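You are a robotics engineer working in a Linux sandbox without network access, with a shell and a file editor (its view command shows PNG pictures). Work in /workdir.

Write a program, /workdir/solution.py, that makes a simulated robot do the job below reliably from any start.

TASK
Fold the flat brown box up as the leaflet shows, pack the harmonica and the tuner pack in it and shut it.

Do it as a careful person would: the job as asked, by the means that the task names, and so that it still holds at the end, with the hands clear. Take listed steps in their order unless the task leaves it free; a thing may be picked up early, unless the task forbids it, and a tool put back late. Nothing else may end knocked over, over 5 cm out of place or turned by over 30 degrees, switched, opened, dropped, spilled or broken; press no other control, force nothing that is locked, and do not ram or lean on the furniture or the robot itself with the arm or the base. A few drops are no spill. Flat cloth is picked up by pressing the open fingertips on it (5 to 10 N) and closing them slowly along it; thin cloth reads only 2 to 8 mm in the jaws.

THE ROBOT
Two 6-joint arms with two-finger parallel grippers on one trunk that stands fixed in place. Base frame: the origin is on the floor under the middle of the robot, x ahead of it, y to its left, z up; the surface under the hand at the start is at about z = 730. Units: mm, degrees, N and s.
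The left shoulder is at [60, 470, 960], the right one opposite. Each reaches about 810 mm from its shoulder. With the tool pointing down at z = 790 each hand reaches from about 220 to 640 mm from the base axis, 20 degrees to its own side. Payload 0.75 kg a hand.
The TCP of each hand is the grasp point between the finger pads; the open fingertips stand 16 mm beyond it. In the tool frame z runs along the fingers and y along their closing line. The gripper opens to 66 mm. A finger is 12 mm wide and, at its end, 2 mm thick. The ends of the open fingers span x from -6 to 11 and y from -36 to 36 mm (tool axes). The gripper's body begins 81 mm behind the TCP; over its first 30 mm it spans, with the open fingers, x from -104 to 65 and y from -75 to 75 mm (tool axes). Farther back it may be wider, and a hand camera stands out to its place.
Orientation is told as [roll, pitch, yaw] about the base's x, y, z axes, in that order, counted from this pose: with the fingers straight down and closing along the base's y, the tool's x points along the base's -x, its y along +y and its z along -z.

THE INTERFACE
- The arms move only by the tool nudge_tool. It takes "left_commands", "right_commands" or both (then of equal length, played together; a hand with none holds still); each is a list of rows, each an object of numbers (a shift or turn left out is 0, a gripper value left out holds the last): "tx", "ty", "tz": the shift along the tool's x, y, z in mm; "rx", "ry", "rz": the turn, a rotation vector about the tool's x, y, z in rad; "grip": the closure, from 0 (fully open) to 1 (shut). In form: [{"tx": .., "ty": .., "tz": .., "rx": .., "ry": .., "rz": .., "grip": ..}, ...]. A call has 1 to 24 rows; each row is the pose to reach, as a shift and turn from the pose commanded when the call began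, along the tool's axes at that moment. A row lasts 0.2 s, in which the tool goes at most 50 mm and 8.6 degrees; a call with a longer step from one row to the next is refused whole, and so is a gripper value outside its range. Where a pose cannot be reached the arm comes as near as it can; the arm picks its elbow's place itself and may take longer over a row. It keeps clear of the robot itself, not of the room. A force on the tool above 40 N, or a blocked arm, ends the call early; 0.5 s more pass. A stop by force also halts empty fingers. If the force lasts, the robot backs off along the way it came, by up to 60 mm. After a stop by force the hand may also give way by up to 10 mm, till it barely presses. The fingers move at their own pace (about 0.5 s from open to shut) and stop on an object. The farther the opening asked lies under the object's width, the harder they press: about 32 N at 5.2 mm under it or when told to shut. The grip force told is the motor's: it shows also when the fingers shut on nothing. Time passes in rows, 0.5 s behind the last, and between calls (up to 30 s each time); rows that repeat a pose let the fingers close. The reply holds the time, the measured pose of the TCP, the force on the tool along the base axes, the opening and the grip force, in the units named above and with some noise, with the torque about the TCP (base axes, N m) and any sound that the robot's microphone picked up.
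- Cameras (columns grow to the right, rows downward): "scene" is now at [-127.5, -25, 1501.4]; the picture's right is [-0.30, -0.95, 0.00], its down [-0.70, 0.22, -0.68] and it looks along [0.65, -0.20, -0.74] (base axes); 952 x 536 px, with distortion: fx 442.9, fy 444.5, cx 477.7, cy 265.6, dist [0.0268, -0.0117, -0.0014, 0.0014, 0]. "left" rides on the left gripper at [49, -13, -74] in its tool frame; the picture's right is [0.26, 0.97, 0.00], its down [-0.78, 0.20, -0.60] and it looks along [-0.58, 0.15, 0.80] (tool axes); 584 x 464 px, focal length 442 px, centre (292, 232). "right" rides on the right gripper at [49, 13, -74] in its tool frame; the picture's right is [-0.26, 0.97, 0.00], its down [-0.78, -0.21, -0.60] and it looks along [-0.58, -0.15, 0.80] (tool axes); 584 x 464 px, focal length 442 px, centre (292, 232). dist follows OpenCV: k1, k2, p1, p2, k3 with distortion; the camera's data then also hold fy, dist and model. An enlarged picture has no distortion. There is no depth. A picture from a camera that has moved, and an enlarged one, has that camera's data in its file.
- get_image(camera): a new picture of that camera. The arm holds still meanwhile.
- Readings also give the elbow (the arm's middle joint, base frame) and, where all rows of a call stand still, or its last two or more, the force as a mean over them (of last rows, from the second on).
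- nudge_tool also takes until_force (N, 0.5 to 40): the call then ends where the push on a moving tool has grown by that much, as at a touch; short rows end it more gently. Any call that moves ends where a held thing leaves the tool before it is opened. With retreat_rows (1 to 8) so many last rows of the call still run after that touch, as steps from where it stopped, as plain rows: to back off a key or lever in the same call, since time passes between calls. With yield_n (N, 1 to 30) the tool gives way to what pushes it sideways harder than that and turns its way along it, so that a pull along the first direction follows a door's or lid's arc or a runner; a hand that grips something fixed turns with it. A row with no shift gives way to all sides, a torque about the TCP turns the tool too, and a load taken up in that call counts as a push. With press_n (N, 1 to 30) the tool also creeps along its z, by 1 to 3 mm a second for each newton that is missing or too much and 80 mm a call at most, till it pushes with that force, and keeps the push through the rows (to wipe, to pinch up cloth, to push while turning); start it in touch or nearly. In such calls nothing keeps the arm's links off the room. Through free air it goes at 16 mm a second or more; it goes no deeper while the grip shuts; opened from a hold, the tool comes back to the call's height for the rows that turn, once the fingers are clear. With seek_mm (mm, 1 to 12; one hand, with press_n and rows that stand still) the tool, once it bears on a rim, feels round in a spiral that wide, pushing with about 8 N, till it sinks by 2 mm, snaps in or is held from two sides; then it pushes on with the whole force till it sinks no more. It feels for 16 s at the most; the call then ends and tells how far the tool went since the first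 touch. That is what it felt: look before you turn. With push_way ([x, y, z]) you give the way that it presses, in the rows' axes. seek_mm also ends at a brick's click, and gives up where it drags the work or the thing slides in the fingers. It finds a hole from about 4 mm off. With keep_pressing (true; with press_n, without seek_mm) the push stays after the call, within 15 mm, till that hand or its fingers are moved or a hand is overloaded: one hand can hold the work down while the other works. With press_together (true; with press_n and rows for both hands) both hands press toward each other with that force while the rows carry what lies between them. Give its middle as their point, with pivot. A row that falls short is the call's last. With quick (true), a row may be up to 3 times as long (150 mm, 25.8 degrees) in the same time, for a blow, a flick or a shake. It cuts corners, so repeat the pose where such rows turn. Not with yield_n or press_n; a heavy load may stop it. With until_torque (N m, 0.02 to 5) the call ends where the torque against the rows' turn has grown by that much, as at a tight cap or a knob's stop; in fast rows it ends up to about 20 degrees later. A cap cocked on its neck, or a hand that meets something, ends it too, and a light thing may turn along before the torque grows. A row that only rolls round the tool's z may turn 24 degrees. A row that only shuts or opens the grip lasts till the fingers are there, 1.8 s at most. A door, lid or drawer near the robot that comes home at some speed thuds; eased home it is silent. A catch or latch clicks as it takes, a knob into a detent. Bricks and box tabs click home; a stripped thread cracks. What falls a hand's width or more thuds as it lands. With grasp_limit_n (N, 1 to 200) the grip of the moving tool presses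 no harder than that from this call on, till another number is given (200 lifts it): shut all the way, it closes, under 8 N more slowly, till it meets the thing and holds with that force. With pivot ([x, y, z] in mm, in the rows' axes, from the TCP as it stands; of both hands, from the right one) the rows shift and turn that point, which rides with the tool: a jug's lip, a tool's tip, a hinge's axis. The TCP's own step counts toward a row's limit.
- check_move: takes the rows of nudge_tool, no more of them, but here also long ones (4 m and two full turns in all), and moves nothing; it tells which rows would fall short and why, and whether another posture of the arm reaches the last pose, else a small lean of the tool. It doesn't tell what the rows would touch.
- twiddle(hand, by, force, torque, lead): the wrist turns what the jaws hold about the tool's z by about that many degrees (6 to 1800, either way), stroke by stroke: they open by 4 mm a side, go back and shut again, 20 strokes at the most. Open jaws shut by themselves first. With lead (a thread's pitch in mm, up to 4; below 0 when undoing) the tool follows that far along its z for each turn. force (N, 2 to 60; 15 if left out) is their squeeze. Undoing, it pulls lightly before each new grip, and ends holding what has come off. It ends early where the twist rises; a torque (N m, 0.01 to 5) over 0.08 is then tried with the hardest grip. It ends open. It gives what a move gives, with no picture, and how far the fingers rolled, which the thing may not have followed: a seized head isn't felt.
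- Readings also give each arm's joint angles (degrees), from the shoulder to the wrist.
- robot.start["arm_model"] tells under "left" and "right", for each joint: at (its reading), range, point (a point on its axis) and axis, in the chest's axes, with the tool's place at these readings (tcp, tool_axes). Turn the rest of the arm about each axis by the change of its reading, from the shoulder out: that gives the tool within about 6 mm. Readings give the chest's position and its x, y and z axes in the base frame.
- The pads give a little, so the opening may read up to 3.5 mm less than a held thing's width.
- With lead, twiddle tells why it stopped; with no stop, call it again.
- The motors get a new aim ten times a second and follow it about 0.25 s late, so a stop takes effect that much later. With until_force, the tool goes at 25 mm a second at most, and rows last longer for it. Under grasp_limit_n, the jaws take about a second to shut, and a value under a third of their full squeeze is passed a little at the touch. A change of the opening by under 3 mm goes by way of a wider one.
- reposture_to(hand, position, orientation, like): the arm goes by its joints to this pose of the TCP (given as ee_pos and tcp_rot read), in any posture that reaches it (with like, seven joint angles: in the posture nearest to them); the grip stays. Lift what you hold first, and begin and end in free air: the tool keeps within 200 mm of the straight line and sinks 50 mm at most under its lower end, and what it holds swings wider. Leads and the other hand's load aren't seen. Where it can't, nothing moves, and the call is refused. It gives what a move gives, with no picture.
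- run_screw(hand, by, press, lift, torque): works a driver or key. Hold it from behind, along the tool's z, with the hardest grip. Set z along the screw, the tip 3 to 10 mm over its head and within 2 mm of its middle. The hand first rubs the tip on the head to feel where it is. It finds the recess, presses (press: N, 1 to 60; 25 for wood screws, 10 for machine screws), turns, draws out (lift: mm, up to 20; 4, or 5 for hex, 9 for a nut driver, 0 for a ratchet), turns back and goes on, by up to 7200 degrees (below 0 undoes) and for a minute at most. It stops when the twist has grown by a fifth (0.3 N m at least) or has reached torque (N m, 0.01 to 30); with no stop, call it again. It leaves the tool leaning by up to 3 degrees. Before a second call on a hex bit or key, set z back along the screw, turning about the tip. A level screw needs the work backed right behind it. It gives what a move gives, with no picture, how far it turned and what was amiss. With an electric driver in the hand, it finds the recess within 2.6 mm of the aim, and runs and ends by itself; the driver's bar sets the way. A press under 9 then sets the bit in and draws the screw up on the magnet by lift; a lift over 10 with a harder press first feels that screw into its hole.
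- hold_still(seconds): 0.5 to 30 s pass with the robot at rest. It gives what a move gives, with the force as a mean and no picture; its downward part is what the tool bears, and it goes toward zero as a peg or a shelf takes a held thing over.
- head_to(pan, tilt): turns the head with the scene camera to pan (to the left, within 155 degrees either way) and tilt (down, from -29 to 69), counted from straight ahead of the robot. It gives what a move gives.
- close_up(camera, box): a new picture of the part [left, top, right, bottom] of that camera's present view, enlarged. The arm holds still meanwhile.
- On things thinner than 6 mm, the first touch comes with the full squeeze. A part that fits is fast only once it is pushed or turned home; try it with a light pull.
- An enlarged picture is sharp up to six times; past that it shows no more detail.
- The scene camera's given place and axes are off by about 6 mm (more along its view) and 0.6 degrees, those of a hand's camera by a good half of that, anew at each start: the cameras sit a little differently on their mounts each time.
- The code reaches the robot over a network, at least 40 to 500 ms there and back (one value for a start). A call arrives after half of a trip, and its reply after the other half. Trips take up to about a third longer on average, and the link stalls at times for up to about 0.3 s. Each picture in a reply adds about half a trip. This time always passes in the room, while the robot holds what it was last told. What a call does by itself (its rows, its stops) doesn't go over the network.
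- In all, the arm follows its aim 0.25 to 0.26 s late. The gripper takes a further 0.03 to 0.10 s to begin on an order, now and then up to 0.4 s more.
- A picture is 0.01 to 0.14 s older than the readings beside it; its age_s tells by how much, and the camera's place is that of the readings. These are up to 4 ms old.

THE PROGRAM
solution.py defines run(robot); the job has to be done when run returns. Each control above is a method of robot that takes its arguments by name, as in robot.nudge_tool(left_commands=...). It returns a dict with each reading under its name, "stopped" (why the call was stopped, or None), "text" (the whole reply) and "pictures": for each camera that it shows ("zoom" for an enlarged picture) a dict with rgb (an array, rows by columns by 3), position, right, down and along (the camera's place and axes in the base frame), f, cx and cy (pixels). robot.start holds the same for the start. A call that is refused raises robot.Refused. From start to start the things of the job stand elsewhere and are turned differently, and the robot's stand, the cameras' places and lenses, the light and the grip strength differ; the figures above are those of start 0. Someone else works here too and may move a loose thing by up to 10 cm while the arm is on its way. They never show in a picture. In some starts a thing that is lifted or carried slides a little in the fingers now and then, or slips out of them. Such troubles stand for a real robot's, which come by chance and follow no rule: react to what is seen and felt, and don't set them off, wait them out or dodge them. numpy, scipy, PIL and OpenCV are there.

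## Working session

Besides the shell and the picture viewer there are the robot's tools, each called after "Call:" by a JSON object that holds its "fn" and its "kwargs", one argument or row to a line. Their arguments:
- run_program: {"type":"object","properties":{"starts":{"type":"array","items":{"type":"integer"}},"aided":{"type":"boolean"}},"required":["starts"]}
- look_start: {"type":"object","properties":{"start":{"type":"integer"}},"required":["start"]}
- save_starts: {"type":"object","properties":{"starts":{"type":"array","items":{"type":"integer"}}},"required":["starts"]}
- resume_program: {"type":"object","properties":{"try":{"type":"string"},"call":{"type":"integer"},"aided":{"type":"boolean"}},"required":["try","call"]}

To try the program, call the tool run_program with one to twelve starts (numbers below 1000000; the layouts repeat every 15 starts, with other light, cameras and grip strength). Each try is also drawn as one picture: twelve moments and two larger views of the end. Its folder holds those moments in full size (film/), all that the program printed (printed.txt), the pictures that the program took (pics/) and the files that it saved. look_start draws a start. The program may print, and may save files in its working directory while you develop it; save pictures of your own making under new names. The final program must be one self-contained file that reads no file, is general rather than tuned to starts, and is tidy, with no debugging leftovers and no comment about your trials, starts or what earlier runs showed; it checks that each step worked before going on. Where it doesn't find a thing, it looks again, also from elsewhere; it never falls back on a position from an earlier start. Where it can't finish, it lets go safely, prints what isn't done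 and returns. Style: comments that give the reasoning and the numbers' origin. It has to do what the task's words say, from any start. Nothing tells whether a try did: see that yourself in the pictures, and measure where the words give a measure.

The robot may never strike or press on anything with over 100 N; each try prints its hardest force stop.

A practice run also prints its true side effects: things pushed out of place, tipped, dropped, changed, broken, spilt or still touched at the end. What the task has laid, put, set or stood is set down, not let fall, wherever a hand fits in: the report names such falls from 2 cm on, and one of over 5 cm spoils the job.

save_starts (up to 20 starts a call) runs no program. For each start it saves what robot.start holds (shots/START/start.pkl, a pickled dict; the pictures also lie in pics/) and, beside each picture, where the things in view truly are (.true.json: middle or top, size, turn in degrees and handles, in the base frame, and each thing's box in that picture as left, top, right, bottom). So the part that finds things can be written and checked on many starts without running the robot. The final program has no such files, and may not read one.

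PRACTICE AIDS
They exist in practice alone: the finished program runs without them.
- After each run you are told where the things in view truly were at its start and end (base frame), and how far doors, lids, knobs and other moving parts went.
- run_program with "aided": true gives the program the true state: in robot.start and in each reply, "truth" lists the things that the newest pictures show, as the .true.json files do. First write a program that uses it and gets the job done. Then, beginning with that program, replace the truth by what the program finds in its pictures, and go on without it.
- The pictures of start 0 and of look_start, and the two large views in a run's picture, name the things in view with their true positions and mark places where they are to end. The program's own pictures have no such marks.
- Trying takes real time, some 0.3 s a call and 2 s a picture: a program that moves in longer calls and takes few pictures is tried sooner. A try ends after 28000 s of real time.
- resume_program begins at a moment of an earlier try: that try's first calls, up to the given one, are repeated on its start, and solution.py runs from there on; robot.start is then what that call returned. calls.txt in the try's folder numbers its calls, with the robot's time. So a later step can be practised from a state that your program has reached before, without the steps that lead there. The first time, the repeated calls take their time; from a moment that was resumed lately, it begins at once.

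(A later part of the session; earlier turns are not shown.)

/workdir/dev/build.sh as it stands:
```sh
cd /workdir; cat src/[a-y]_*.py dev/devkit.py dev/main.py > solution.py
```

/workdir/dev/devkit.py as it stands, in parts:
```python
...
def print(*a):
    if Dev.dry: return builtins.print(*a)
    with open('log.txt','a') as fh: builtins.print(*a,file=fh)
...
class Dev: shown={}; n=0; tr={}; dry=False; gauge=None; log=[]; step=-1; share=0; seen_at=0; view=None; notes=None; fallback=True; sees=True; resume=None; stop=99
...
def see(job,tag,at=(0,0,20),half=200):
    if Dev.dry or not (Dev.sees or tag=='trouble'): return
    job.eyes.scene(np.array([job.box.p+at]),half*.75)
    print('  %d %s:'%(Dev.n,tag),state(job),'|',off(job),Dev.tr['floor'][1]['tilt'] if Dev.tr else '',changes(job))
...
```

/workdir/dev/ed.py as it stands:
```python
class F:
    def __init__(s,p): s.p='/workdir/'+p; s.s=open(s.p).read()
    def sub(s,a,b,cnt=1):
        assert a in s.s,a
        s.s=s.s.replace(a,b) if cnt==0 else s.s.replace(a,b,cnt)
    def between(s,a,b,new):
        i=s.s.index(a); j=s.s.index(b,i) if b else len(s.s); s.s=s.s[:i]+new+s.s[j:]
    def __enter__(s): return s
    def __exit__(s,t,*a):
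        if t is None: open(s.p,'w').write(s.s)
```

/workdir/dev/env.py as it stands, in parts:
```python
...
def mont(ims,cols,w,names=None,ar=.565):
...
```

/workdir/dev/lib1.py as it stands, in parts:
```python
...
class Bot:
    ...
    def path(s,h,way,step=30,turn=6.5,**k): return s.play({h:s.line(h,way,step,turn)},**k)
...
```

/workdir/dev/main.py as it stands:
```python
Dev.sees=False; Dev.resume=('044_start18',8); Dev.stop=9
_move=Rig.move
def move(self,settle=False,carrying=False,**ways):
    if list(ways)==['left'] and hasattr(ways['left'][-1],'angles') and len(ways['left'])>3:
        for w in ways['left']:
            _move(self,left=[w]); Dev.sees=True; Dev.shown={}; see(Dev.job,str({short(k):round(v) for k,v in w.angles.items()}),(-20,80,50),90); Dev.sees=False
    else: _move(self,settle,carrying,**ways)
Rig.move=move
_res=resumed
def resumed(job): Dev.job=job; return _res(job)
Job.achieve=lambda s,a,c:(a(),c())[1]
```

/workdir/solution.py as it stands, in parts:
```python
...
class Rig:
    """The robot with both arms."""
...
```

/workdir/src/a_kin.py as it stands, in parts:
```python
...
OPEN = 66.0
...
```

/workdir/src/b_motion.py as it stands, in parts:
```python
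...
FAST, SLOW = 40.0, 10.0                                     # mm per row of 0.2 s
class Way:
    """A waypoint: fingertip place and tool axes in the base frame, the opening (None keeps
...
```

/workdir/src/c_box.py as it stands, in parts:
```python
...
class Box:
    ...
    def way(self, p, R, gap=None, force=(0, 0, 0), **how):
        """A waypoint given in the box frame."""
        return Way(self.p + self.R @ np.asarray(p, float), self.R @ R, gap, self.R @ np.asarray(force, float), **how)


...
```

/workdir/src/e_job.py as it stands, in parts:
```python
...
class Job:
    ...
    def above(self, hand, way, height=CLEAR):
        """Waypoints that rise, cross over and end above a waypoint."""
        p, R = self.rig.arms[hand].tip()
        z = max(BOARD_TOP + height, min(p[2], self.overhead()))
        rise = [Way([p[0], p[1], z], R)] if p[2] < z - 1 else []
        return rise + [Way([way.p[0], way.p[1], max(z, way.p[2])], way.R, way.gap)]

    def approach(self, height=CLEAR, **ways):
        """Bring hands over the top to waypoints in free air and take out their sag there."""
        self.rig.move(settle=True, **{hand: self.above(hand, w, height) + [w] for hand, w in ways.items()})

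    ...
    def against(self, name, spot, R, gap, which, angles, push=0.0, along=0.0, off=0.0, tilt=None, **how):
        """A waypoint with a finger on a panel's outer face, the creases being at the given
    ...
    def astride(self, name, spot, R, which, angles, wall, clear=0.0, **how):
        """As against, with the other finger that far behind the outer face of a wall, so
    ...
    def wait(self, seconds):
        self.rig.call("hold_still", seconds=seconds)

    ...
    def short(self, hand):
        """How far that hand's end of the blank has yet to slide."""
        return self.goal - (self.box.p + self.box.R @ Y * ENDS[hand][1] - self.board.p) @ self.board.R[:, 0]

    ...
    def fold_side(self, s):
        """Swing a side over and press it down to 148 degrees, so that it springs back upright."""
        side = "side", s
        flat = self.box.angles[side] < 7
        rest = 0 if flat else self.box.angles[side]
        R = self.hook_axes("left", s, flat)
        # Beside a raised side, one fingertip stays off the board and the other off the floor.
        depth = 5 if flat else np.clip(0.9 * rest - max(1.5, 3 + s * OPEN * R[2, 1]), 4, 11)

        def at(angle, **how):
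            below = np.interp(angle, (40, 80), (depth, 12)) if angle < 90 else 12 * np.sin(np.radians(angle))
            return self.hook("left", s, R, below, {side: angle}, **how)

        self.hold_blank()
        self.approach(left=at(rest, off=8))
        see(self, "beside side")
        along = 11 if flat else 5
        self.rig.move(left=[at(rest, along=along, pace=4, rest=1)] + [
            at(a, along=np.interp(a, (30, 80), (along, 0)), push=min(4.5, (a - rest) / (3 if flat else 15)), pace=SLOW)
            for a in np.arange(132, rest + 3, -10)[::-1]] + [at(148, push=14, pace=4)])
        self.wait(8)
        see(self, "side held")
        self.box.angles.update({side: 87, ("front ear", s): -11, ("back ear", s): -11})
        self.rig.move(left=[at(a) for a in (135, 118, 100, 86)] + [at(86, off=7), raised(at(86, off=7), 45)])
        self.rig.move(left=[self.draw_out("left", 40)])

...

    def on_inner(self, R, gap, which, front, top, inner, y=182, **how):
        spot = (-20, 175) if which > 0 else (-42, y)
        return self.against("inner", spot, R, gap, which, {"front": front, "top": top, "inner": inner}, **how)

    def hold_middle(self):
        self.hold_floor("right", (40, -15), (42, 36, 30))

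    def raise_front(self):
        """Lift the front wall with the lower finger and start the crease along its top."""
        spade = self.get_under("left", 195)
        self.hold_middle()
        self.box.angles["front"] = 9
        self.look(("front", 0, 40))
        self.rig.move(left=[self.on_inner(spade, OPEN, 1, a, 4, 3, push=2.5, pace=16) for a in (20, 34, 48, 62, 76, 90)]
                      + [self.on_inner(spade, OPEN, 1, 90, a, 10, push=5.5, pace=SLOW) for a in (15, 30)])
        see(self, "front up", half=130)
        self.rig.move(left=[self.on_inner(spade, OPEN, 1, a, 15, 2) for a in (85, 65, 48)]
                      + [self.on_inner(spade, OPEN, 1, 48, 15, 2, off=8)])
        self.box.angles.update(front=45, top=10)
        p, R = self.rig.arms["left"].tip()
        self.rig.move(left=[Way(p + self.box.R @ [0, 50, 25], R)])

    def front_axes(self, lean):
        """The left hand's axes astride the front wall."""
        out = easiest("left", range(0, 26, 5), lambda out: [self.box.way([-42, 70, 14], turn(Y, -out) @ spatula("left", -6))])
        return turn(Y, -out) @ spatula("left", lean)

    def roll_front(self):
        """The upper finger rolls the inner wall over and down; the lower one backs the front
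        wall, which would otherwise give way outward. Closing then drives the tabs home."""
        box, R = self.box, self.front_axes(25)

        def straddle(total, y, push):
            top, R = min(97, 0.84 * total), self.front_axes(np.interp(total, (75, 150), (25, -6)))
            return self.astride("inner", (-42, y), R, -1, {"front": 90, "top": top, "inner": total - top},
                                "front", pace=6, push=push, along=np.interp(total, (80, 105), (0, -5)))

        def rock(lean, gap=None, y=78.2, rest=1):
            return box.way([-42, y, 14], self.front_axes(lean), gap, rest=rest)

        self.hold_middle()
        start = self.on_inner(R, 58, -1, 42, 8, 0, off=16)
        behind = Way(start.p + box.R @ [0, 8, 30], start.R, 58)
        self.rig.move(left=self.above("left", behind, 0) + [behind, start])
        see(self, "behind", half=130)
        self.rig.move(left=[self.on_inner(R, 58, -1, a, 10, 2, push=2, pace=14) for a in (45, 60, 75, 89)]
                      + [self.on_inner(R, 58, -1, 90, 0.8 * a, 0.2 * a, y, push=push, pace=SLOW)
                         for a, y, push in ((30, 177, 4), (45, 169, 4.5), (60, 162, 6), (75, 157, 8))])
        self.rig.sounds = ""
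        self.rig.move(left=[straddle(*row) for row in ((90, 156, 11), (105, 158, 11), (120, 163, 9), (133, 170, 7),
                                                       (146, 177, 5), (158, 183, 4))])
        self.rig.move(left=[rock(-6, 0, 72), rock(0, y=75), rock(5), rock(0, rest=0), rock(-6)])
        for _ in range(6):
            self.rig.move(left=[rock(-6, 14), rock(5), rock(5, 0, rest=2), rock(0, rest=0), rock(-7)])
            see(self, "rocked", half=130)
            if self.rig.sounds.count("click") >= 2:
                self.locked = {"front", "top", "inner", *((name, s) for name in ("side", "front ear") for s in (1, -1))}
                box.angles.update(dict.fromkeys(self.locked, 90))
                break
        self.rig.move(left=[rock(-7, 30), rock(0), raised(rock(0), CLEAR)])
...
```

Call:
{"fn": "resume_program", "kwargs": {
  "try": "044_start18",
  "call": 80,
  "aided": true
}}

```text
start 18: the program ran to its end; ended at 178 s after 35 calls; force stops 0; side effects: gear box is still touched; picture: runs/046_start18/film.png
truly, at the start (base frame, mm): flat brown box middle [456.0, 15.0, 739.0], turned -179.0 degrees; harmonica middle [407.0, 301.0, 748.0], turned 162.0 degrees; flat brown box inside top [456.0, 13.0, 741.0], turned -179.0 degrees; tuner pack middle [517.0, -376.0, 749.0], turned -168.0 degrees; flat brown box right front ear middle [342.0, 121.0, 739.0], turned to -0.0 degrees (shut 90.0, open 0.0); flat brown box right lid wing middle [356.0, -201.0, 739.0], turned to 0.0 degrees (shut 90.0, open 0.0); flat brown box lid middle [459.0, -197.0, 739.0], turned to 0.0 degrees (shut 90.0, open 0.0); flat brown box right side middle [343.0, 13.0, 739.0], turned to -0.0 degrees (shut 90.0, open 0.0); flat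 brown box right back ear middle [345.0, -94.0, 739.0], turned to 0.0 degrees (shut 90.0, open 0.0); flat brown box front wall middle [455.0, 123.0, 739.0], turned to -0.0 degrees (shut 90.0, open 0.0); flat brown box wall top middle [454.0, 153.0, 739.0], turned to -0.0 degrees (shut 90.0, open 0.0); flat brown box inner wall middle [454.0, 182.0, 739.0], turned to -0.0 degrees (shut 90.0, open 0.0); flat brown box lid flap middle [460.0, -295.0, 739.0], turned to 0.0 degrees (shut 90.0, open 0.0); flat brown box back wall middle [458.0, -94.0, 739.0], turned to -0.0 degrees (shut 90.0, open 0.0); black work board middle [457.0, -63.0, 734.0], turned -89.0 degrees; flat brown box left lid wing middle [561.0, -199.0, 739.0], turned to 0.0 degrees (shut 90.0, open 0.0)
truly, at the end (base frame, mm): flat brown box middle [434.0, 16.0, 739.0], turned 176.0 degrees; harmonica middle [407.0, 301.0, 748.0], turned 162.0 degrees; flat brown box inside top [434.0, 15.0, 741.0], turned 176.0 degrees; tuner pack middle [517.0, -376.0, 749.0], turned -168.0 degrees; flat brown box left side middle [521.0, 11.0, 766.0], turned to 88.8 degrees (shut 90.0, open 0.0); black work board middle [457.0, -63.0, 734.0], turned -89.0 degrees; flat brown box wall top middle [439.0, 95.0, 793.0], turned to 80.0 degrees (shut 90.0, open 0.0); flat brown box right front ear middle [382.0, 98.0, 767.0], turned to 89.6 degrees (shut 90.0, open 0.0); flat brown box inner wall middle [439.0, 91.0, 768.0], turned to 99.1 degrees (shut 90.0, open 0.0); flat brown box front wall middle [439.0, 98.0, 766.0], turned to 89.5 degrees (shut 90.0, open 0.0); flat brown box back wall middle [427.0, -92.0, 739.0], turned to 0.1 degrees (shut 90.0, open 0.0); flat brown box left back ear middle [517.0, -97.0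, 766.0], turned to -6.0 degrees (shut 90.0, open 0.0); flat brown box left front ear middle [497.0, 91.0, 767.0], turned to 89.6 degrees (shut 90.0, open 0.0); flat brown box right side middle [347.0, 22.0, 766.0], turned to 88.9 degrees (shut 90.0, open 0.0); flat brown box right back ear middle [336.0, -85.0, 766.0], turned to -10.1 degrees (shut 90.0, open 0.0); flat brown box lid middle [421.0, -195.0, 740.0], turned to -0.1 degrees (shut 90.0, open 0.0)
truly, parts that move: flat brown box right front ear turns from 90 (shut) to 0 (open) degrees: -0 at the start, -0 to 96.5 on the way, 89.6 at the end; flat brown box right lid wing turns from 90 (shut) to 0 (open) degrees: 0 at the start, 0 to 0 on the way, 0 at the end; flat brown box lid turns from 90 (shut) to 0 (open) degrees: 0 at the start, -0.1 to 0 on the way, -0.1 at the end; flat brown box right side turns from 90 (shut) to 0 (open) degrees: -0 at the start, -0 to 91.4 on the way, 88.9 at the end; flat brown box right back ear turns from 90 (shut) to 0 (open) degrees: 0 at the start, -10.1 to 0 on the way, -10.1 at the end; flat brown box front wall turns from 90 (shut) to 0 (open) degrees: -0 at the start, -0 to 90.8 on the way, 89.5 at the end; flat brown box wall top turns from 90 (shut) to 0 (open) degrees: -0 at the start, -0 to 97.6 on the way, 80 at the end; flat brown box inner wall turns from 90 (shut) to 0 (open) degrees: -0 at the start, -0 to 100.7 on the way, 99.1 at the end
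```

```bash
cd /workdir; sed -e 's/R\[.*| \[[^]]*\]//' -e 's/, bear. -[0-9]*//g' runs/046_start18/log.txt | cut -c1-220
```

```text
== 8 roll the front wall over and lock it: call 82 t 150
  85 {'front': 45, 'top': 10, 'inner': 2}: L[-41 177 63] e[0 -4 3] F[-1 0 -3] g58  0 fear- 87, side- 82, front 48, top 9, fear+ 87, side+ 84
  87 {'front': 60, 'top': 10, 'inner': 2}: L[-42 153 81] e[0 -3 3] F[0 0 -4] g58  0 fear- 87, side- 82, front 62, top 9, fear+ 87, side+ 84
  89 {'front': 75, 'top': 10, 'inner': 2}: L[-43 126 88] e[-1 -1 0] F[-3 3 0] g58  0 fear- 87, side- 82, front 75, top 10, inner 2, fear+ 87, side+ 84
  91 {'front': 89, 'top': 10, 'inner': 2}: L[-43 101 89] e[-1 -1 0] F[-2 4 0] g58  0 fear- 89, side- 82, front 88, top 12, inner 3, fear+ 89, side+ 84
  93 {'front': 90, 'top': 24, 'inner': 6}: L[-43 86 81] e[-1 -3 1] F[-3 4 3] g58  0 fear- 92, side- 82, front 91, top 22, inner 10, fear+ 93, side+ 84
  95 {'front': 90, 'top': 36, 'inner': 9}: L[-43 80 72] e[-2 -5 4] F[-1 3 6] g58  0 fear- 94, side- 82, front 91, top 32, inner 13, fear+ 94, side+ 84
  97 {'front': 90, 'top': 48, 'inner': 12}: L[-45 79 60] e[-3 -7 2] F[0 -1 6] g59  0 fear- 96, side- 82, front 90, top 49, inner 12, fear+ 95, side+ 84
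  99 {'front': 90, 'top': 60, 'inner': 15}: L[-45 81 51] e[-4 -6 0] F[2 -2 7] g59  0 fear- 91, side- 84, front 85, top 68, inner 13, fear+ 91, side+ 84
  101 {'front': 90, 'top': 76, 'inner': 14}: L[-46 72 49] e[-4 0 -5] F[-2 3 9] g27  0 fear- 96, side- 89, front 87, top 87, inner 13, fear+ 97, side+ 89
  103 {'front': 90, 'top': 88, 'inner': 17}: L[-45 70 44] e[-3 -1 -5] F[-3 3 9] g26  0 fear- 95, side- 91, front 91, top 98, inner 15, fear+ 95, side+ 91
  105 {'front': 90, 'top': 97, 'inner': 23}: L[-47 69 35] e[-5 0 -8] F[-2 0 3] g29  0 fear- 90, side- 91, front 88, top 97, inner 36, fear+ 90, side+ 90
  107 {'front': 90, 'top': 97, 'inner': 36}: L[-45 69 28] e[-3 1 -7] F[-6 4 5] g29  0 fear- 90, side- 91, front 88, top 97, inner 46, fear+ 90, side+ 90
  109 {'front': 90, 'top': 97, 'inner': 49}: L[-44 70 22] e[-1 2 -4] F[-4 3 4] g29  0 fear- 90, side- 91, front 89, top 98, inner 54, fear+ 90, side+ 90
  111 {'front': 90, 'top': 97, 'inner': 61}: L[-43 72 17] e[-1 1 0] F[-6 3 9] g25  0 fear- 90, side- 91, front 89, top 97, inner 62, fear+ 90, side+ 90
   # 112 heard: click, click
 115 look 0.67 moved [-0.1 -0. ] err [0.4 0.1 0. ]  | top 80, inner 99 
The box is folded, packed and shut.
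```

```bash
cd /workdir; python3 - <<'E'
exec(open('/workdir/dev/ed.py').read())
with F('src/e_job.py') as f:
    f.between('    def roll_front(self):','        self.rig.move(left=[rock(-6, 0, 72)','''    def roll_front(self):
        """The upper finger rolls the inner wall over and down; the lower one backs the front
        wall, which would otherwise give way outward. The push is close to the creases, or the
        narrow top would stall on the ears. Closing then drives the tabs home."""
        box, R = self.box, self.front_axes(45)

        def straddle(total, y, lean, push):
            top = min(97, 0.84 * total)
            return self.astride("inner", (-42, y), self.front_axes(lean), -1, {"front": 90, "top": top, "inner": total - top},
                                "front", pace=6, push=push, along=np.interp(total, (80, 105), (0, -4)))

        def rock(lean, gap=None, y=78.2, rest=1):
            return box.way([-42, y, 14], self.front_axes(lean), gap, rest=rest)

        self.hold_middle()
        start = self.on_inner(R, -42, 176, -1, 40, 8, 0, off=10)
        behind = Way(start.p + box.R @ [0, 25, 30], start.R, OPEN)
        self.rig.move(left=self.above("left", behind, 0) + [behind, start])
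        self.rig.move(left=[self.on_inner(R, -42, y, -1, a, 10, 2, push=2, pace=14)
                            for a, y in ((45, 174), (60, 168), (75, 163), (89, 160))])
        self.rig.sounds = ""
        self.rig.move(left=[straddle(*row) for row in ((60, 164, 45, 7), (75, 160, 36, 8), (90, 158, 26, 10), (105, 159, 17, 10),
                                                       (120, 164, 9, 8), (133, 170, 3, 6), (146, 177, -3, 5), (158, 183, -6, 4))])
''')
    f.between('    def on_inner(','    def hold_middle','''    def on_inner(self, R, x, y, which, front, top, inner, **how):
        return self.against("inner", (x, y), R, OPEN, which, {"front": front, "top": top, "inner": inner}, **how)

''')
    f.sub('self.on_inner(spade, OPEN, 1,','self.on_inner(spade, -20, 175, 1,',0)
E
sh dev/build.sh
```

```text
(no output)
```

Call:
{"fn": "resume_program", "kwargs": {
  "try": "044_start18",
  "call": 80,
  "aided": true
}}

```text
start 18: the program crashed; ended at 164 s after 20 calls; force stops 1, the hardest at 40 N; side effects: gear box is still touched; gear box inner is still touched; picture: runs/047_start18/film.png
truly, at the start (base frame, mm): flat brown box middle [456.0, 15.0, 739.0], turned -179.0 degrees; harmonica middle [407.0, 301.0, 748.0], turned 162.0 degrees; flat brown box inside top [456.0, 13.0, 741.0], turned -179.0 degrees; tuner pack middle [517.0, -376.0, 749.0], turned -168.0 degrees; flat brown box right front ear middle [342.0, 121.0, 739.0], turned to -0.0 degrees (shut 90.0, open 0.0); flat brown box right lid wing middle [356.0, -201.0, 739.0], turned to 0.0 degrees (shut 90.0, open 0.0); flat brown box lid middle [459.0, -197.0, 739.0], turned to 0.0 degrees (shut 90.0, open 0.0); flat brown box right side middle [343.0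, 13.0, 739.0], turned to -0.0 degrees (shut 90.0, open 0.0); flat brown box right back ear middle [345.0, -94.0, 739.0], turned to 0.0 degrees (shut 90.0, open 0.0); flat brown box front wall middle [455.0, 123.0, 739.0], turned to -0.0 degrees (shut 90.0, open 0.0); flat brown box wall top middle [454.0, 153.0, 739.0], turned to -0.0 degrees (shut 90.0, open 0.0); flat brown box inner wall middle [454.0, 182.0, 739.0], turned to -0.0 degrees (shut 90.0, open 0.0); flat brown box lid flap middle [460.0, -295.0, 739.0], turned to 0.0 degrees (shut 90.0, open 0.0); flat brown box back wall middle [458.0, -94.0, 739.0], turned to -0.0 degrees (shut 90.0, open 0.0); black work board middle [457.0, -63.0, 734.0], turned -89.0 degrees; flat brown box left lid wing middle [561.0, -199.0, 739.0], turned to 0.0 degrees (shut 90.0, open 0.0)
truly, at the end (base frame, mm): flat brown box middle [435.0, 16.0, 739.0], turned 177.0 degrees; harmonica middle [407.0, 301.0, 748.0], turned 162.0 degrees; flat brown box inside top [434.0, 14.0, 741.0], turned 177.0 degrees; tuner pack middle [517.0, -376.0, 749.0], turned -168.0 degrees; flat brown box wall top middle [439.0, 85.0, 793.0], turned to 58.6 degrees (shut 90.0, open 0.0); flat brown box inner wall middle [437.0, 56.0, 801.0], turned to 7.2 degrees (shut 90.0, open 0.0); flat brown box left side middle [529.0, 10.0, 765.0], turned to 72.1 degrees (shut 90.0, open 0.0); flat brown box right front ear middle [362.0, 77.0, 771.0], turned to 137.2 degrees (shut 90.0, open 0.0); flat brown box front wall middle [439.0, 93.0, 766.0], turned to 100.1 degrees (shut 90.0, open 0.0); black work board middle [457.0, -63.0, 734.0], turned -89.0 degrees; flat brown box left front ear middle [513.0, 68.0, 771.0], turned to 137.3 degrees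 (shut 90.0, open 0.0); flat brown box back wall middle [428.0, -92.0, 740.0], turned to 0.1 degrees (shut 90.0, open 0.0); flat brown box left back ear middle [525.0, -97.0, 764.0], turned to -6.0 degrees (shut 90.0, open 0.0); flat brown box right side middle [340.0, 21.0, 765.0], turned to 72.3 degrees (shut 90.0, open 0.0); flat brown box right back ear middle [329.0, -85.0, 763.0], turned to -10.1 degrees (shut 90.0, open 0.0); flat brown box lid middle [422.0, -195.0, 740.0], turned to -0.1 degrees (shut 90.0, open 0.0)
truly, parts that move: flat brown box right front ear turns from 90 (shut) to 0 (open) degrees: -0 at the start, -0 to 144.4 on the way, 137.2 at the end; flat brown box right lid wing turns from 90 (shut) to 0 (open) degrees: 0 at the start, 0 to 0 on the way, 0 at the end; flat brown box lid turns from 90 (shut) to 0 (open) degrees: 0 at the start, -0.1 to 0 on the way, -0.1 at the end; flat brown box right side turns from 90 (shut) to 0 (open) degrees: -0 at the start, -0 to 82.4 on the way, 72.3 at the end; flat brown box right back ear turns from 90 (shut) to 0 (open) degrees: 0 at the start, -10.1 to 0 on the way, -10.1 at the end; flat brown box front wall turns from 90 (shut) to 0 (open) degrees: -0 at the start, -0 to 100.2 on the way, 100.1 at the end; flat brown box wall top turns from 90 (shut) to 0 (open) degrees: -0 at the start, -0 to 58.7 on the way, 58.6 at the end; flat brown box inner wall turns from 90 (shut) to 0 (open) degrees: -0 at the start, -0 to 10.1 on the way, 7.2 at the end
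Traceback (most recent call last):
  File "solution.py", line 1578, in run
    if not job.achieve(action, check):
           ~~~~~~~~~~~^^^^^^^^^^^^^^^
  File "solution.py", line 1696, in <lambda>
    Job.achieve=lambda s,a,c:(a(),c())[1]
                              ~^^
  File "solution.py", line 1269, in roll_front
    self.rig.move(left=[straddle(*row) for row in ((60, 164, 45, 7), (75, 160, 36, 8), (90, 158, 26, 10), (105, 159, 17, 10),
    ~~~~~~~~~~~~~^^^^^^^^^^^^^^^^^^^^^^^^^^^^^^^^^^^^^^^^^^^^^^^^^^^^^^^^^^^^^^^^^^^^^^^^^^^^^^^^^^^^^^^^^^^^^^^^^^^^^^^^^^^^
  File "solution.py", line 1691, in move
    _move(self,left=[w]); Dev.sees=True; Dev.shown={}; see(Dev.job,str({short(k):round(v) for k,v in w.angles.items()}),(-20,80,50),90); Dev.sees=False
    ~~~~~^^^^^^^^^^^^^^^
  File "solution.py", line 221, in move
    raise Trouble(stop)
<run_path>.Trouble: stopped in row 2 (left hand): the force on the tool passed its limit at 40 N (the readings are from after the stop); the commanded pose is now the measured one
```

```bash
cd /workdir; sed -e 's/R\[.*| \[[^]]*\]//' -e 's/, bear. -[0-9]*//g' runs/047_start18/log.txt | cut -c1-220
```

```text
== 8 roll the front wall over and lock it: call 82 t 150
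  85 {'front': 45, 'top': 10, 'inner': 2}: L[-43 167 50] e[-1 -4 5] F[-1 0 -4] g66  0 fear- 87, side- 82, front 48, top 9, fear+ 87, side+ 84
  87 {'front': 60, 'top': 10, 'inner': 2}: L[-43 142 58] e[-1 -3 3] F[0 1 -2] g66  0 fear- 87, side- 82, front 63, top 9, fear+ 87, side+ 84
  89 {'front': 75, 'top': 10, 'inner': 2}: L[-44 121 58] e[-2 -2 1] F[-3 2 2] g66  0 fear- 87, side- 82, front 76, top 10, fear+ 87, side+ 84
  91 {'front': 89, 'top': 10, 'inner': 2}: L[-43 103 57] e[-1 -1 0] F[-2 3 3] g66  0 fear- 90, side- 82, front 89, top 10, fear+ 90, side+ 84
  93 {'front': 90, 'top': 50, 'inner': 10}: L[-43 75 54] e[0 5 -4] F[-3 6 5] g36  0 fear- 143, side- 81, front 96, top 36, inner 10, fear+ 126, side+ 77
  95 {'front': 90, 'top': 63, 'inner': 12}: L[-42 72 56] e[0 2 2] F[-2 3 5] g31  0 fear- 144, side- 78, front 98, top 39, inner 9, fear+ 130, side+ 73
  97 {'front': 90, 'top': 76, 'inner': 14}: L[-42 68 54] e[0 -2 2] F[-4 4 14] g29  0 fear- 143, side- 75, front 100, top 55, inner 9, fear+ 132, side+ 73
  99 {'front': 90, 'top': 88, 'inner': 17}: L[-42 68 56] e[0 -3 8] F[-8 10 23] g27  0 fear- 140, side- 74, front 100, top 57, inner 8, fear+ 134, side+ 73
STOP 100 stopped in row 2 (left hand): the force on the tool passed its limit at 40 N (the readings are from after the stop); the commanded pose is now the mea
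```

```bash
cd /workdir; python3 - <<'E'
exec(open('/workdir/dev/ed.py').read())
with F('src/e_job.py') as f:
    f.between('    def roll_front(self):','        self.rig.move(left=[rock(-6, 0, 72)','''    def roll_front(self):
        """The upper finger rolls the inner wall over and down; the lower one backs the front
        wall. The push starts far out, where it is too light to drive the front wall into the
        ears, and then comes close to the creases, or the narrow top would stall on the ears.
        Closing drives the tabs home."""
        box, R = self.box, self.front_axes(25)

        def straddle(total, y, lean, push):
            top = min(97, 0.84 * total)
            return self.astride("inner", (-42, y), self.front_axes(lean), -1, {"front": 89, "top": top, "inner": total - top},
                                "front", pace=6, push=push, along=np.interp(total, (80, 105), (0, -4)))

        def rock(lean, gap=None, y=78.2, rest=1):
            return box.way([-42, y, 14], self.front_axes(lean), gap, rest=rest)

        self.hold_middle()
        if box.angles["inner"] < 25:
            start = self.on_inner(R, -42, 182, -1, 42, 8, 0, off=16)
            behind = Way(start.p + box.R @ [0, 8, 30], start.R, OPEN)
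            self.rig.move(left=self.above("left", behind, 0) + [behind, start])
            self.rig.move(left=[self.on_inner(R, -42, 182, -1, a, 10, 2, push=2, pace=14) for a in (45, 60, 75, 88)]
                          + [self.on_inner(R, -42, y, -1, 88, 0.8 * a, 0.2 * a, push=push, pace=SLOW)
                             for a, y, push in ((30, 179, 3.5), (45, 172, 4.5), (60, 164, 6), (75, 158, 8))])
        else:       # it is rolled from an earlier try, so the lower finger has to stand it up
            R = self.front_axes(45)
            ways = [box.way([-42, y, z] - R @ Y * gap / 2, R, gap, pace=14) for y, z, gap in ((145, 26, OPEN), (108, 30, OPEN), (86, 41, 44))]
            self.approach(110, left=ways[0])
            self.rig.move(left=ways[1:])
        self.rig.sounds = ""
        self.rig.move(left=[straddle(*row) for row in ((90, 157, 22, 10), (105, 158, 14, 10), (120, 163, 7, 8),
                                                       (133, 170, 1, 6), (146, 177, -4, 5), (158, 183, -6, 4))])
''')
    f.sub('        self.wait(8)\n','        self.wait(28)\n')
E
cat > dev/main.py <<'E'
Dev.sees=False; Dev.resume=('044_start18',3); Dev.stop=9
E
sh dev/build.sh
```

```text
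(no output)
```

Call:
{"fn": "resume_program", "kwargs": {
  "try": "044_start18",
  "call": 42,
  "aided": true
}}

```text
start 18: the program ran to its end; ended at 209 s after 47 calls; force stops 0; side effects: gear box is still touched; picture: runs/048_start18/film.png
truly, at the start (base frame, mm): flat brown box middle [456.0, 15.0, 739.0], turned -179.0 degrees; harmonica middle [407.0, 301.0, 748.0], turned 162.0 degrees; flat brown box inside top [456.0, 13.0, 741.0], turned -179.0 degrees; tuner pack middle [517.0, -376.0, 749.0], turned -168.0 degrees; flat brown box right front ear middle [342.0, 121.0, 739.0], turned to -0.0 degrees (shut 90.0, open 0.0); flat brown box right lid wing middle [356.0, -201.0, 739.0], turned to 0.0 degrees (shut 90.0, open 0.0); flat brown box lid middle [459.0, -197.0, 739.0], turned to 0.0 degrees (shut 90.0, open 0.0); flat brown box right side middle [343.0, 13.0, 739.0], turned to -0.0 degrees (shut 90.0, open 0.0); flat brown box right back ear middle [345.0, -94.0, 739.0], turned to 0.0 degrees (shut 90.0, open 0.0); flat brown box front wall middle [455.0, 123.0, 739.0], turned to -0.0 degrees (shut 90.0, open 0.0); flat brown box wall top middle [454.0, 153.0, 739.0], turned to -0.0 degrees (shut 90.0, open 0.0); flat brown box inner wall middle [454.0, 182.0, 739.0], turned to -0.0 degrees (shut 90.0, open 0.0); flat brown box lid flap middle [460.0, -295.0, 739.0], turned to 0.0 degrees (shut 90.0, open 0.0); flat brown box back wall middle [458.0, -94.0, 739.0], turned to -0.0 degrees (shut 90.0, open 0.0); black work board middle [457.0, -63.0, 734.0], turned -89.0 degrees; flat brown box left lid wing middle [561.0, -199.0, 739.0], turned to 0.0 degrees (shut 90.0, open 0.0)
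truly, at the end (base frame, mm): flat brown box middle [434.0, 20.0, 739.0], turned 178.0 degrees; harmonica middle [407.0, 301.0, 748.0], turned 162.0 degrees; flat brown box inside top [434.0, 19.0, 741.0], turned 178.0 degrees; tuner pack middle [517.0, -376.0, 749.0], turned -168.0 degrees; flat brown box left side middle [521.0, 16.0, 766.0], turned to 88.8 degrees (shut 90.0, open 0.0); black work board middle [457.0, -63.0, 734.0], turned -89.0 degrees; flat brown box wall top middle [437.0, 99.0, 793.0], turned to 79.8 degrees (shut 90.0, open 0.0); flat brown box right front ear middle [380.0, 101.0, 766.0], turned to 89.6 degrees (shut 90.0, open 0.0); flat brown box inner wall middle [437.0, 95.0, 768.0], turned to 99.3 degrees (shut 90.0, open 0.0); flat brown box front wall middle [437.0, 102.0, 766.0], turned to 89.6 degrees (shut 90.0, open 0.0); flat brown box back wall middle [429.0, -88.0, 739.0], turned to 0.2 degrees (shut 90.0, open 0.0); flat brown box left back ear middle [522.0, -91.0, 766.0], turned to -11.9 degrees (shut 90.0, open 0.0); flat brown box left front ear middle [495.0, 96.0, 767.0], turned to 89.6 degrees (shut 90.0, open 0.0); flat brown box right side middle [347.0, 24.0, 766.0], turned to 90.3 degrees (shut 90.0, open 0.0); flat brown box right back ear middle [332.0, -81.0, 766.0], turned to -22.3 degrees (shut 90.0, open 0.0); flat brown box lid middle [425.0, -191.0, 740.0], turned to -0.2 degrees (shut 90.0, open 0.0)
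truly, parts that move: flat brown box right front ear turns from 90 (shut) to 0 (open) degrees: -0 at the start, -43.4 to 161.8 on the way, 89.6 at the end; flat brown box right lid wing turns from 90 (shut) to 0 (open) degrees: 0 at the start, 0 to 0.1 on the way, 0.1 at the end; flat brown box lid turns from 90 (shut) to 0 (open) degrees: 0 at the start, -0.2 to 0.1 on the way, -0.2 at the end; flat brown box right side turns from 90 (shut) to 0 (open) degrees: -0 at the start, -0 to 150.5 on the way, 90.3 at the end; flat brown box right back ear turns from 90 (shut) to 0 (open) degrees: 0 at the start, -43.4 to 0.1 on the way, -22.3 at the end; flat brown box front wall turns from 90 (shut) to 0 (open) degrees: -0 at the start, -0 to 90.5 on the way, 89.6 at the end; flat brown box wall top turns from 90 (shut) to 0 (open) degrees: -0 at the start, -0 to 96.8 on the way, 79.8 at the end; flat brown box inner wall turns from 90 (shut) to 0 (open) degrees: -0 at the start, -0.1 to 100.8 on the way, 99.3 at the end
```

```bash
cd /workdir; cut -c1-220 runs/048_start18/log.txt
```

```text
== 3 fold the far side up: call 44 t 57
 51 look 0.44 moved [-1.4  1. ] err [-0.4 -0.3  0.1] side+=0 | fear+ -12, side+ 87, bear+ -12 | WRONG fear+ -5/-12 side+ 0/87
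== 4 fold the near side up: call 51 t 99
 57 look 0.84 moved [ 6.  -0.8] err [-0.4 -0.4  0. ] side-=89 | fear- -22, side- 90, bear- -22 
== 5 fold the near front ear in: call 57 t 139
 64 look 0.85 moved [0.1 0. ] err [-0.3 -0.4 -0.1] fear-=88 | fear- 88 
== 6 fold the far front ear in: call 64 t 153
 71 look 0.85 moved [-0.1 -0.1] err [-0.5 -0.5  0. ] fear+=86 | fear+ 86 
== 7 raise the front wall: call 71 t 167
 78 look 0.84 moved [4.4 0.5] err [-0.1 -0.2  0.1] front=13 | side- 86, front 11, top 6, inner 5 
 82 look 0.88 moved [-0.1  0. ] err [-0.1 -0.1  0.1] front=43 | front 44, top 10, inner 1 
== 8 roll the front wall over and lock it: call 82 t 190
   # 86 heard: click, click
 89 look 0.83 moved [-0.2  0.1] err [-0.3 -0.1 -0. ]  | fear- 90, side- 90, front 90, top 80, inner 99, fear+ 90, side+ 89 
The box is folded, packed and shut.
```

```bash
cd /workdir; python3 - <<'E'
exec(open('/workdir/dev/ed.py').read())
with F('src/e_job.py') as f:
    f.sub('        self.wait(28)\n','        self.wait(24)\n')
    f.sub('''        self.rig.sounds = ""
''','''        self.rig.sounds = ""
        box.angles.update(front=50, top=48, inner=48)       # where it springs back to if the tabs miss
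''')
E
cat > dev/fine.py <<'E'
# one call and one picture for each waypoint of the longer moves
def fine(at,half,least=3):
    _move=Rig.move
    def move(self,settle=False,carrying=False,**ways):
        n=max(map(len,ways.values()))
        if n>=least and any(hasattr(w,'angles') for ws in ways.values() for w in ws):
            for i in range(n):
                _move(self,**{h:[w[i]] for h,w in ways.items() if i<len(w)}); s=Dev.sees; Dev.sees=True
                see(Dev.job,' '.join(h[0]+str({short(k):round(v) for k,v in getattr(w[i],'angles',{}).items()}).replace("'",'') for h,w in ways.items() if i<len(w)),at,half); Dev.sees=s
        else: _move(self,settle,carrying,**ways)
    Rig.move=move
_res=resumed
def resumed(job): Dev.job=job; return _res(job)
def once():
    def achieve(s,a,c):
        try: a(); return c()
        except Trouble as t: print(t); see(s,'trouble',(0,0,60),200)
    Job.achieve=achieve
E
echo 'cd /workdir; cat src/[a-y]_*.py dev/devkit.py dev/fine.py dev/main.py > solution.py' > dev/build.sh
cat > dev/main.py <<'E'
Dev.resume=('044_start20',19); once()
_sl=Job.stand_lid
def sl(s): _sl(s); fine((0,20,70),150)
Job.stand_lid=sl
E
sh dev/build.sh
```

```text
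(no output)
```

Call:
{"fn": "resume_program", "kwargs": {
  "try": "044_start20",
  "call": 184,
  "aided": true
}}

```text
start 20: the program ran to its end; ended at 465 s after 46 calls; force stops 1, the hardest at 40 N; side effects: gear box flap is still touched; picture: runs/049_start20/film.png
truly, at the start (base frame, mm): flat brown box middle [336.0, -36.0, 739.0], turned -179.0 degrees; harmonica middle [275.0, 256.0, 748.0], turned 76.0 degrees; flat brown box inside top [336.0, -37.0, 741.0], turned -179.0 degrees; tuner pack middle [362.0, -480.0, 749.0], turned 94.0 degrees; flat brown box front wall middle [334.0, 73.0, 739.0], turned to -0.0 degrees (shut 90.0, open 0.0); flat brown box wall top middle [333.0, 102.0, 739.0], turned to -0.0 degrees (shut 90.0, open 0.0); flat brown box inner wall middle [332.0, 132.0, 739.0], turned to -0.0 degrees (shut 90.0, open 0.0); flat brown box left front ear middle [447.0, 74.0, 739.0], turned to -0.0 degrees (shut 90.0, open 0.0); flat brown box right front ear middle [221.0, 69.0, 739.0], turned to -0.0 degrees (shut 90.0, open 0.0); flat brown box left side middle [450.0, -33.0, 739.0], turned to -0.0 degrees (shut 90.0, open 0.0); flat brown box left lid wing middle [444.0, -248.0, 739.0], turned to 0.0 degrees (shut 90.0, open 0.0); flat brown box lid middle [341.0, -247.0, 739.0], turned to 0.0 degrees (shut 90.0, open 0.0); flat brown box lid flap middle [344.0, -345.0, 739.0], turned to 0.0 degrees (shut 90.0, open 0.0); flat brown box right side middle [223.0, -38.0, 739.0], turned to -0.0 degrees (shut 90.0, open 0.0); black work board middle [338.0, -113.0, 734.0], turned -89.0 degrees; flat brown box back wall middle [339.0, -144.0, 739.0], turned to -0.0 degrees (shut 90.0, open 0.0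)
truly, at the end (base frame, mm): flat brown box middle [391.0, -29.0, 739.0], turned -179.0 degrees; flat brown box inside top [392.0, -31.0, 741.0], turned -179.0 degrees; flat brown box lid flap middle [390.0, 56.0, 794.0], turned to 46.0 degrees (shut 90.0, open 0.0); flat brown box wall top middle [390.0, 49.0, 793.0], turned to 83.5 degrees (shut 90.0, open 0.0); flat brown box back wall middle [393.0, -112.0, 766.0], turned to 87.5 degrees (shut 90.0, open 0.0); flat brown box front wall middle [390.0, 53.0, 766.0], turned to 89.5 degrees (shut 90.0, open 0.0); flat brown box inner wall middle [390.0, 46.0, 767.0], turned to 95.6 degrees (shut 90.0, open 0.0); flat brown box left back ear middle [450.0, -106.0, 765.0], turned to 89.5 degrees (shut 90.0, open 0.0); flat brown box lid middle [392.0, -37.0, 800.0], turned to 86.6 degrees (shut 90.0, open 0.0); flat brown box right back ear middle [337.0, -109.0, 765.0], turned to 89.5 degrees (shut 90.0, open 0.0); flat brown box right front ear middle [333.0, 48.0, 765.0], turned to 89.6 degrees (shut 90.0, open 0.0); flat brown box left front ear middle [446.0, 51.0, 765.0], turned to 89.6 degrees (shut 90.0, open 0.0); black work board middle [339.0, -113.0, 734.0], turned -89.0 degrees; flat brown box left lid wing middle [471.0, -30.0, 781.0], turned to 97.8 degrees (shut 90.0, open 0.0); flat brown box right lid wing middle [311.0, -33.0, 780.0], turned to 94.2 degrees (shut 90.0, open 0.0); flat brown box left side middle [477.0, -27.0, 766.0], turned to 91.2 degrees (shut 90.0, open 0.0)
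truly, parts that move: flat brown box front wall turns from 90 (shut) to 0 (open) degrees: -0 at the start, -0 to 90.8 on the way, 89.5 at the end; flat brown box wall top turns from 90 (shut) to 0 (open) degrees: -0 at the start, -0 to 95.8 on the way, 83.5 at the end; flat brown box inner wall turns from 90 (shut) to 0 (open) degrees: -0 at the start, -0 to 101.1 on the way, 95.6 at the end; flat brown box left front ear turns from 90 (shut) to 0 (open) degrees: -0 at the start, -25.1 to 158.7 on the way, 89.6 at the end; flat brown box right front ear turns from 90 (shut) to 0 (open) degrees: -0 at the start, -58.6 to 159.7 on the way, 89.6 at the end; flat brown box left side turns from 90 (shut) to 0 (open) degrees: -0 at the start, -0 to 145.4 on the way, 91.2 at the end; flat brown box left lid wing turns from 90 (shut) to 0 (open) degrees: 0 at the start, 0 to 169.8 on the way, 97.8 at the end; flat brown box lid turns from 90 (shut) to 0 (open) degrees: 0 at the start, -1.1 to 86.8 on the way, 86.6 at the end
```

```bash
cd /workdir; cut -c1-220 runs/049_start20/log.txt; cat > dev/last.py <<'E'
exec(open('/workdir/dev/env.py').read())
# last.py cols width run index... : pictures by their place in the run
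fs=sorted(glob.glob('/workdir/runs/%s/pics/*.png'%sys.argv[3]),key=lambda f:int(os.path.basename(f).split('_')[0]))
ix=[int(a) for a in sys.argv[4:]]
mont([np.array(Image.open(fs[i]).convert('RGB')) for i in ix],int(sys.argv[1]),int(sys.argv[2]),ix,.565)
E
python3 dev/last.py 3 480 049_start20 -18 -16 -14 -12 -10 -8 -6 -4 -2
```

```text
== 19 shut the lid: call 186 t 412
  191 under lid: L[-10 87 20] e[0 0 -1] F[-1 2 1] g0 R[-19 -255  27] e[1 -3 0] F[-1 -1 1] g66 | [-0.1  0.4 -0.1] 0 
  193 lid over: L[-10 87 20] e[0 0 0] F[-1 1 1] g0 R[-18 40 159] e[2 -4 -5] F[-3 -4 1] g66 | [-0.1  0.4  0.2] 0 lid 53, back 90
 197 look 0.62 moved [ 0.3 -0.3] err [ 0.3  0.1 -0.4] lid=66 flap=51 | lid 64 
  200 l{lid: 66, flap: 51}: L[-9 80 111] e[1 0 1] F[-3 2 1] g0 R[3 -62 59] e[4 -1 -1] F[1 0 3] g56 | [0.3 0.1 0.1] 0 
  202 l{lid: 66, flap: 62}: L[-9 78 106] e[1 1 0] F[-3 4 2] g0 R[3 -62 59] e[3 -2 -1] F[1 0 1] g56 | [0.3 0.1 0.1] 0 flap 58
  204 l{lid: 66, flap: 73}: L[-9 75 102] e[1 1 0] F[-2 5 3] g0 R[3 -62 58] e[3 -2 -2] F[1 0 2] g56 | [0.3 0.1 0.1] 0 lid 66, flap 66
  206 l{lid: 66, flap: 84}: L[-8 74 100] e[2 2 0] F[-4 6 2] g0 R[3 -63 58] e[3 -3 -2] F[0 -2 3] g56 | [0.3 0.1 0.1] 0 lid 70, back 88
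  208 l{lid: 66, flap: 95}: L[-8 70 97] e[2 1 -1] F[-3 8 2] g0 R[4 -64 57] e[4 -4 -3] F[-1 -4 4] g56 | [0.3 0.1 0.1] 0 flap 76
  210 l{lid: 66, flap: 106}: L[-8 68 96] e[2 2 0] F[-5 10 1] g0 R[4 -65 57] e[4 -4 -3] F[-2 -5 5] g56 | [-0.7  0.1 -0.1] 0 lid 72, flap 86, back 86
  211 flap in: L[-8 68 96] e[2 2 0] F[-5 10 1] g0 R[4 -65 57] e[4 -4 -3] F[-2 -5 5] g56 | [-0.7  0.1  0.1] 0 
  213 l{lid: 67, flap: 106} r{back: 90, lid: 70}: L[-7 68 92] e[3 0 1] F[1 6 1] g0 R[4 -64 56] e[4 -4 1] F[-5 -7 10] g58 | [-0.7  1.1 -0.1] 0 lid 75
  215 l{lid: 69, flap: 106} r{back: 90, lid: 72}: L[-7 69 88] e[3 0 1] F[0 6 2] g0 R[5 -64 55] e[5 -4 1] F[-3 -6 11] g59 | [-0.7  1.1  0.1] 0 
  217 l{lid: 71, flap: 106} r{back: 90, lid: 74}: L[-7 69 86] e[3 0 3] F[-1 6 4] g0 R[5 -63 54] e[5 -4 1] F[-4 -6 11] g59 | [-0.7  1.1  0.1] 0 lid 77, flap 83
  219 l{lid: 72, flap: 106} r{back: 90, lid: 75}: L[-6 69 85] e[4 -1 7] F[-2 11 10] g0 R[5 -63 54] e[5 -4 2] F[-8 -9 13] g59 | [-1.7  1.1 -0.1] 0 
  221 l{lid: 74, flap: 106} r{back: 90, lid: 77}: L[-6 69 85] e[4 -2 11] F[-6 15 15] g0 R[6 -64 53] e[6 -5 3] F[-8 -12 17] g59 | [-1.7  1.1 -0.1] 0 
  223 l{lid: 76, flap: 106} r{back: 90, lid: 79}: L[-6 68 85] e[4 -3 15] F[-9 18 20] g0 R[6 -64 53] e[7 -5 5] F[-8 -12 17] g59 | [-1.7  2.1 -0.3] 0 
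  225 l{lid: 77, flap: 106} r{back: 90, lid: 80}: L[-4 69 84] e[6 -3 18] F[-8 18 22] g0 R[7 -64 54] e[7 -5 6] F[-11 -15 23] g59 | [-2.7  2.1 -0.5] 0 
  227 l{lid: 79, flap: 106} r{back: 90, lid: 82}: L[-1 70 80] e[9 -2 20] F[-10 21 24] g0 R[8 -64 54] e[8 -5 7] F[-9 -16 22] g59 | [-2.7  2.1 -0.3] 0 
  228 lid 79: L[-1 70 80] e[9 -2 20] F[-10 21 24] g0 R[8 -64 54] e[8 -5 7] F[-9 -16 22] g59 | [-2.7  2.1 -0.3] 0 
STOP 229 stopped in row 3 (right hand): the force on the tool passed its limit at 40 N (the readings are from after the stop); the commanded pose is now the me
stopped in row 3 (right hand): the force on the tool passed its limit at 40 N (the readings are from after the stop); the commanded pose is now the measured one
  230 trouble: L[-2 80 60] e[0 0 0] F[-2 1 -2] g0 R[7 -63 46] e[0 0 0] F[2 2 -2] g58 | [-2.7  2.1 -0.3] 0 lid 87, flap 46, back 88
Not done: shut the lid.
```

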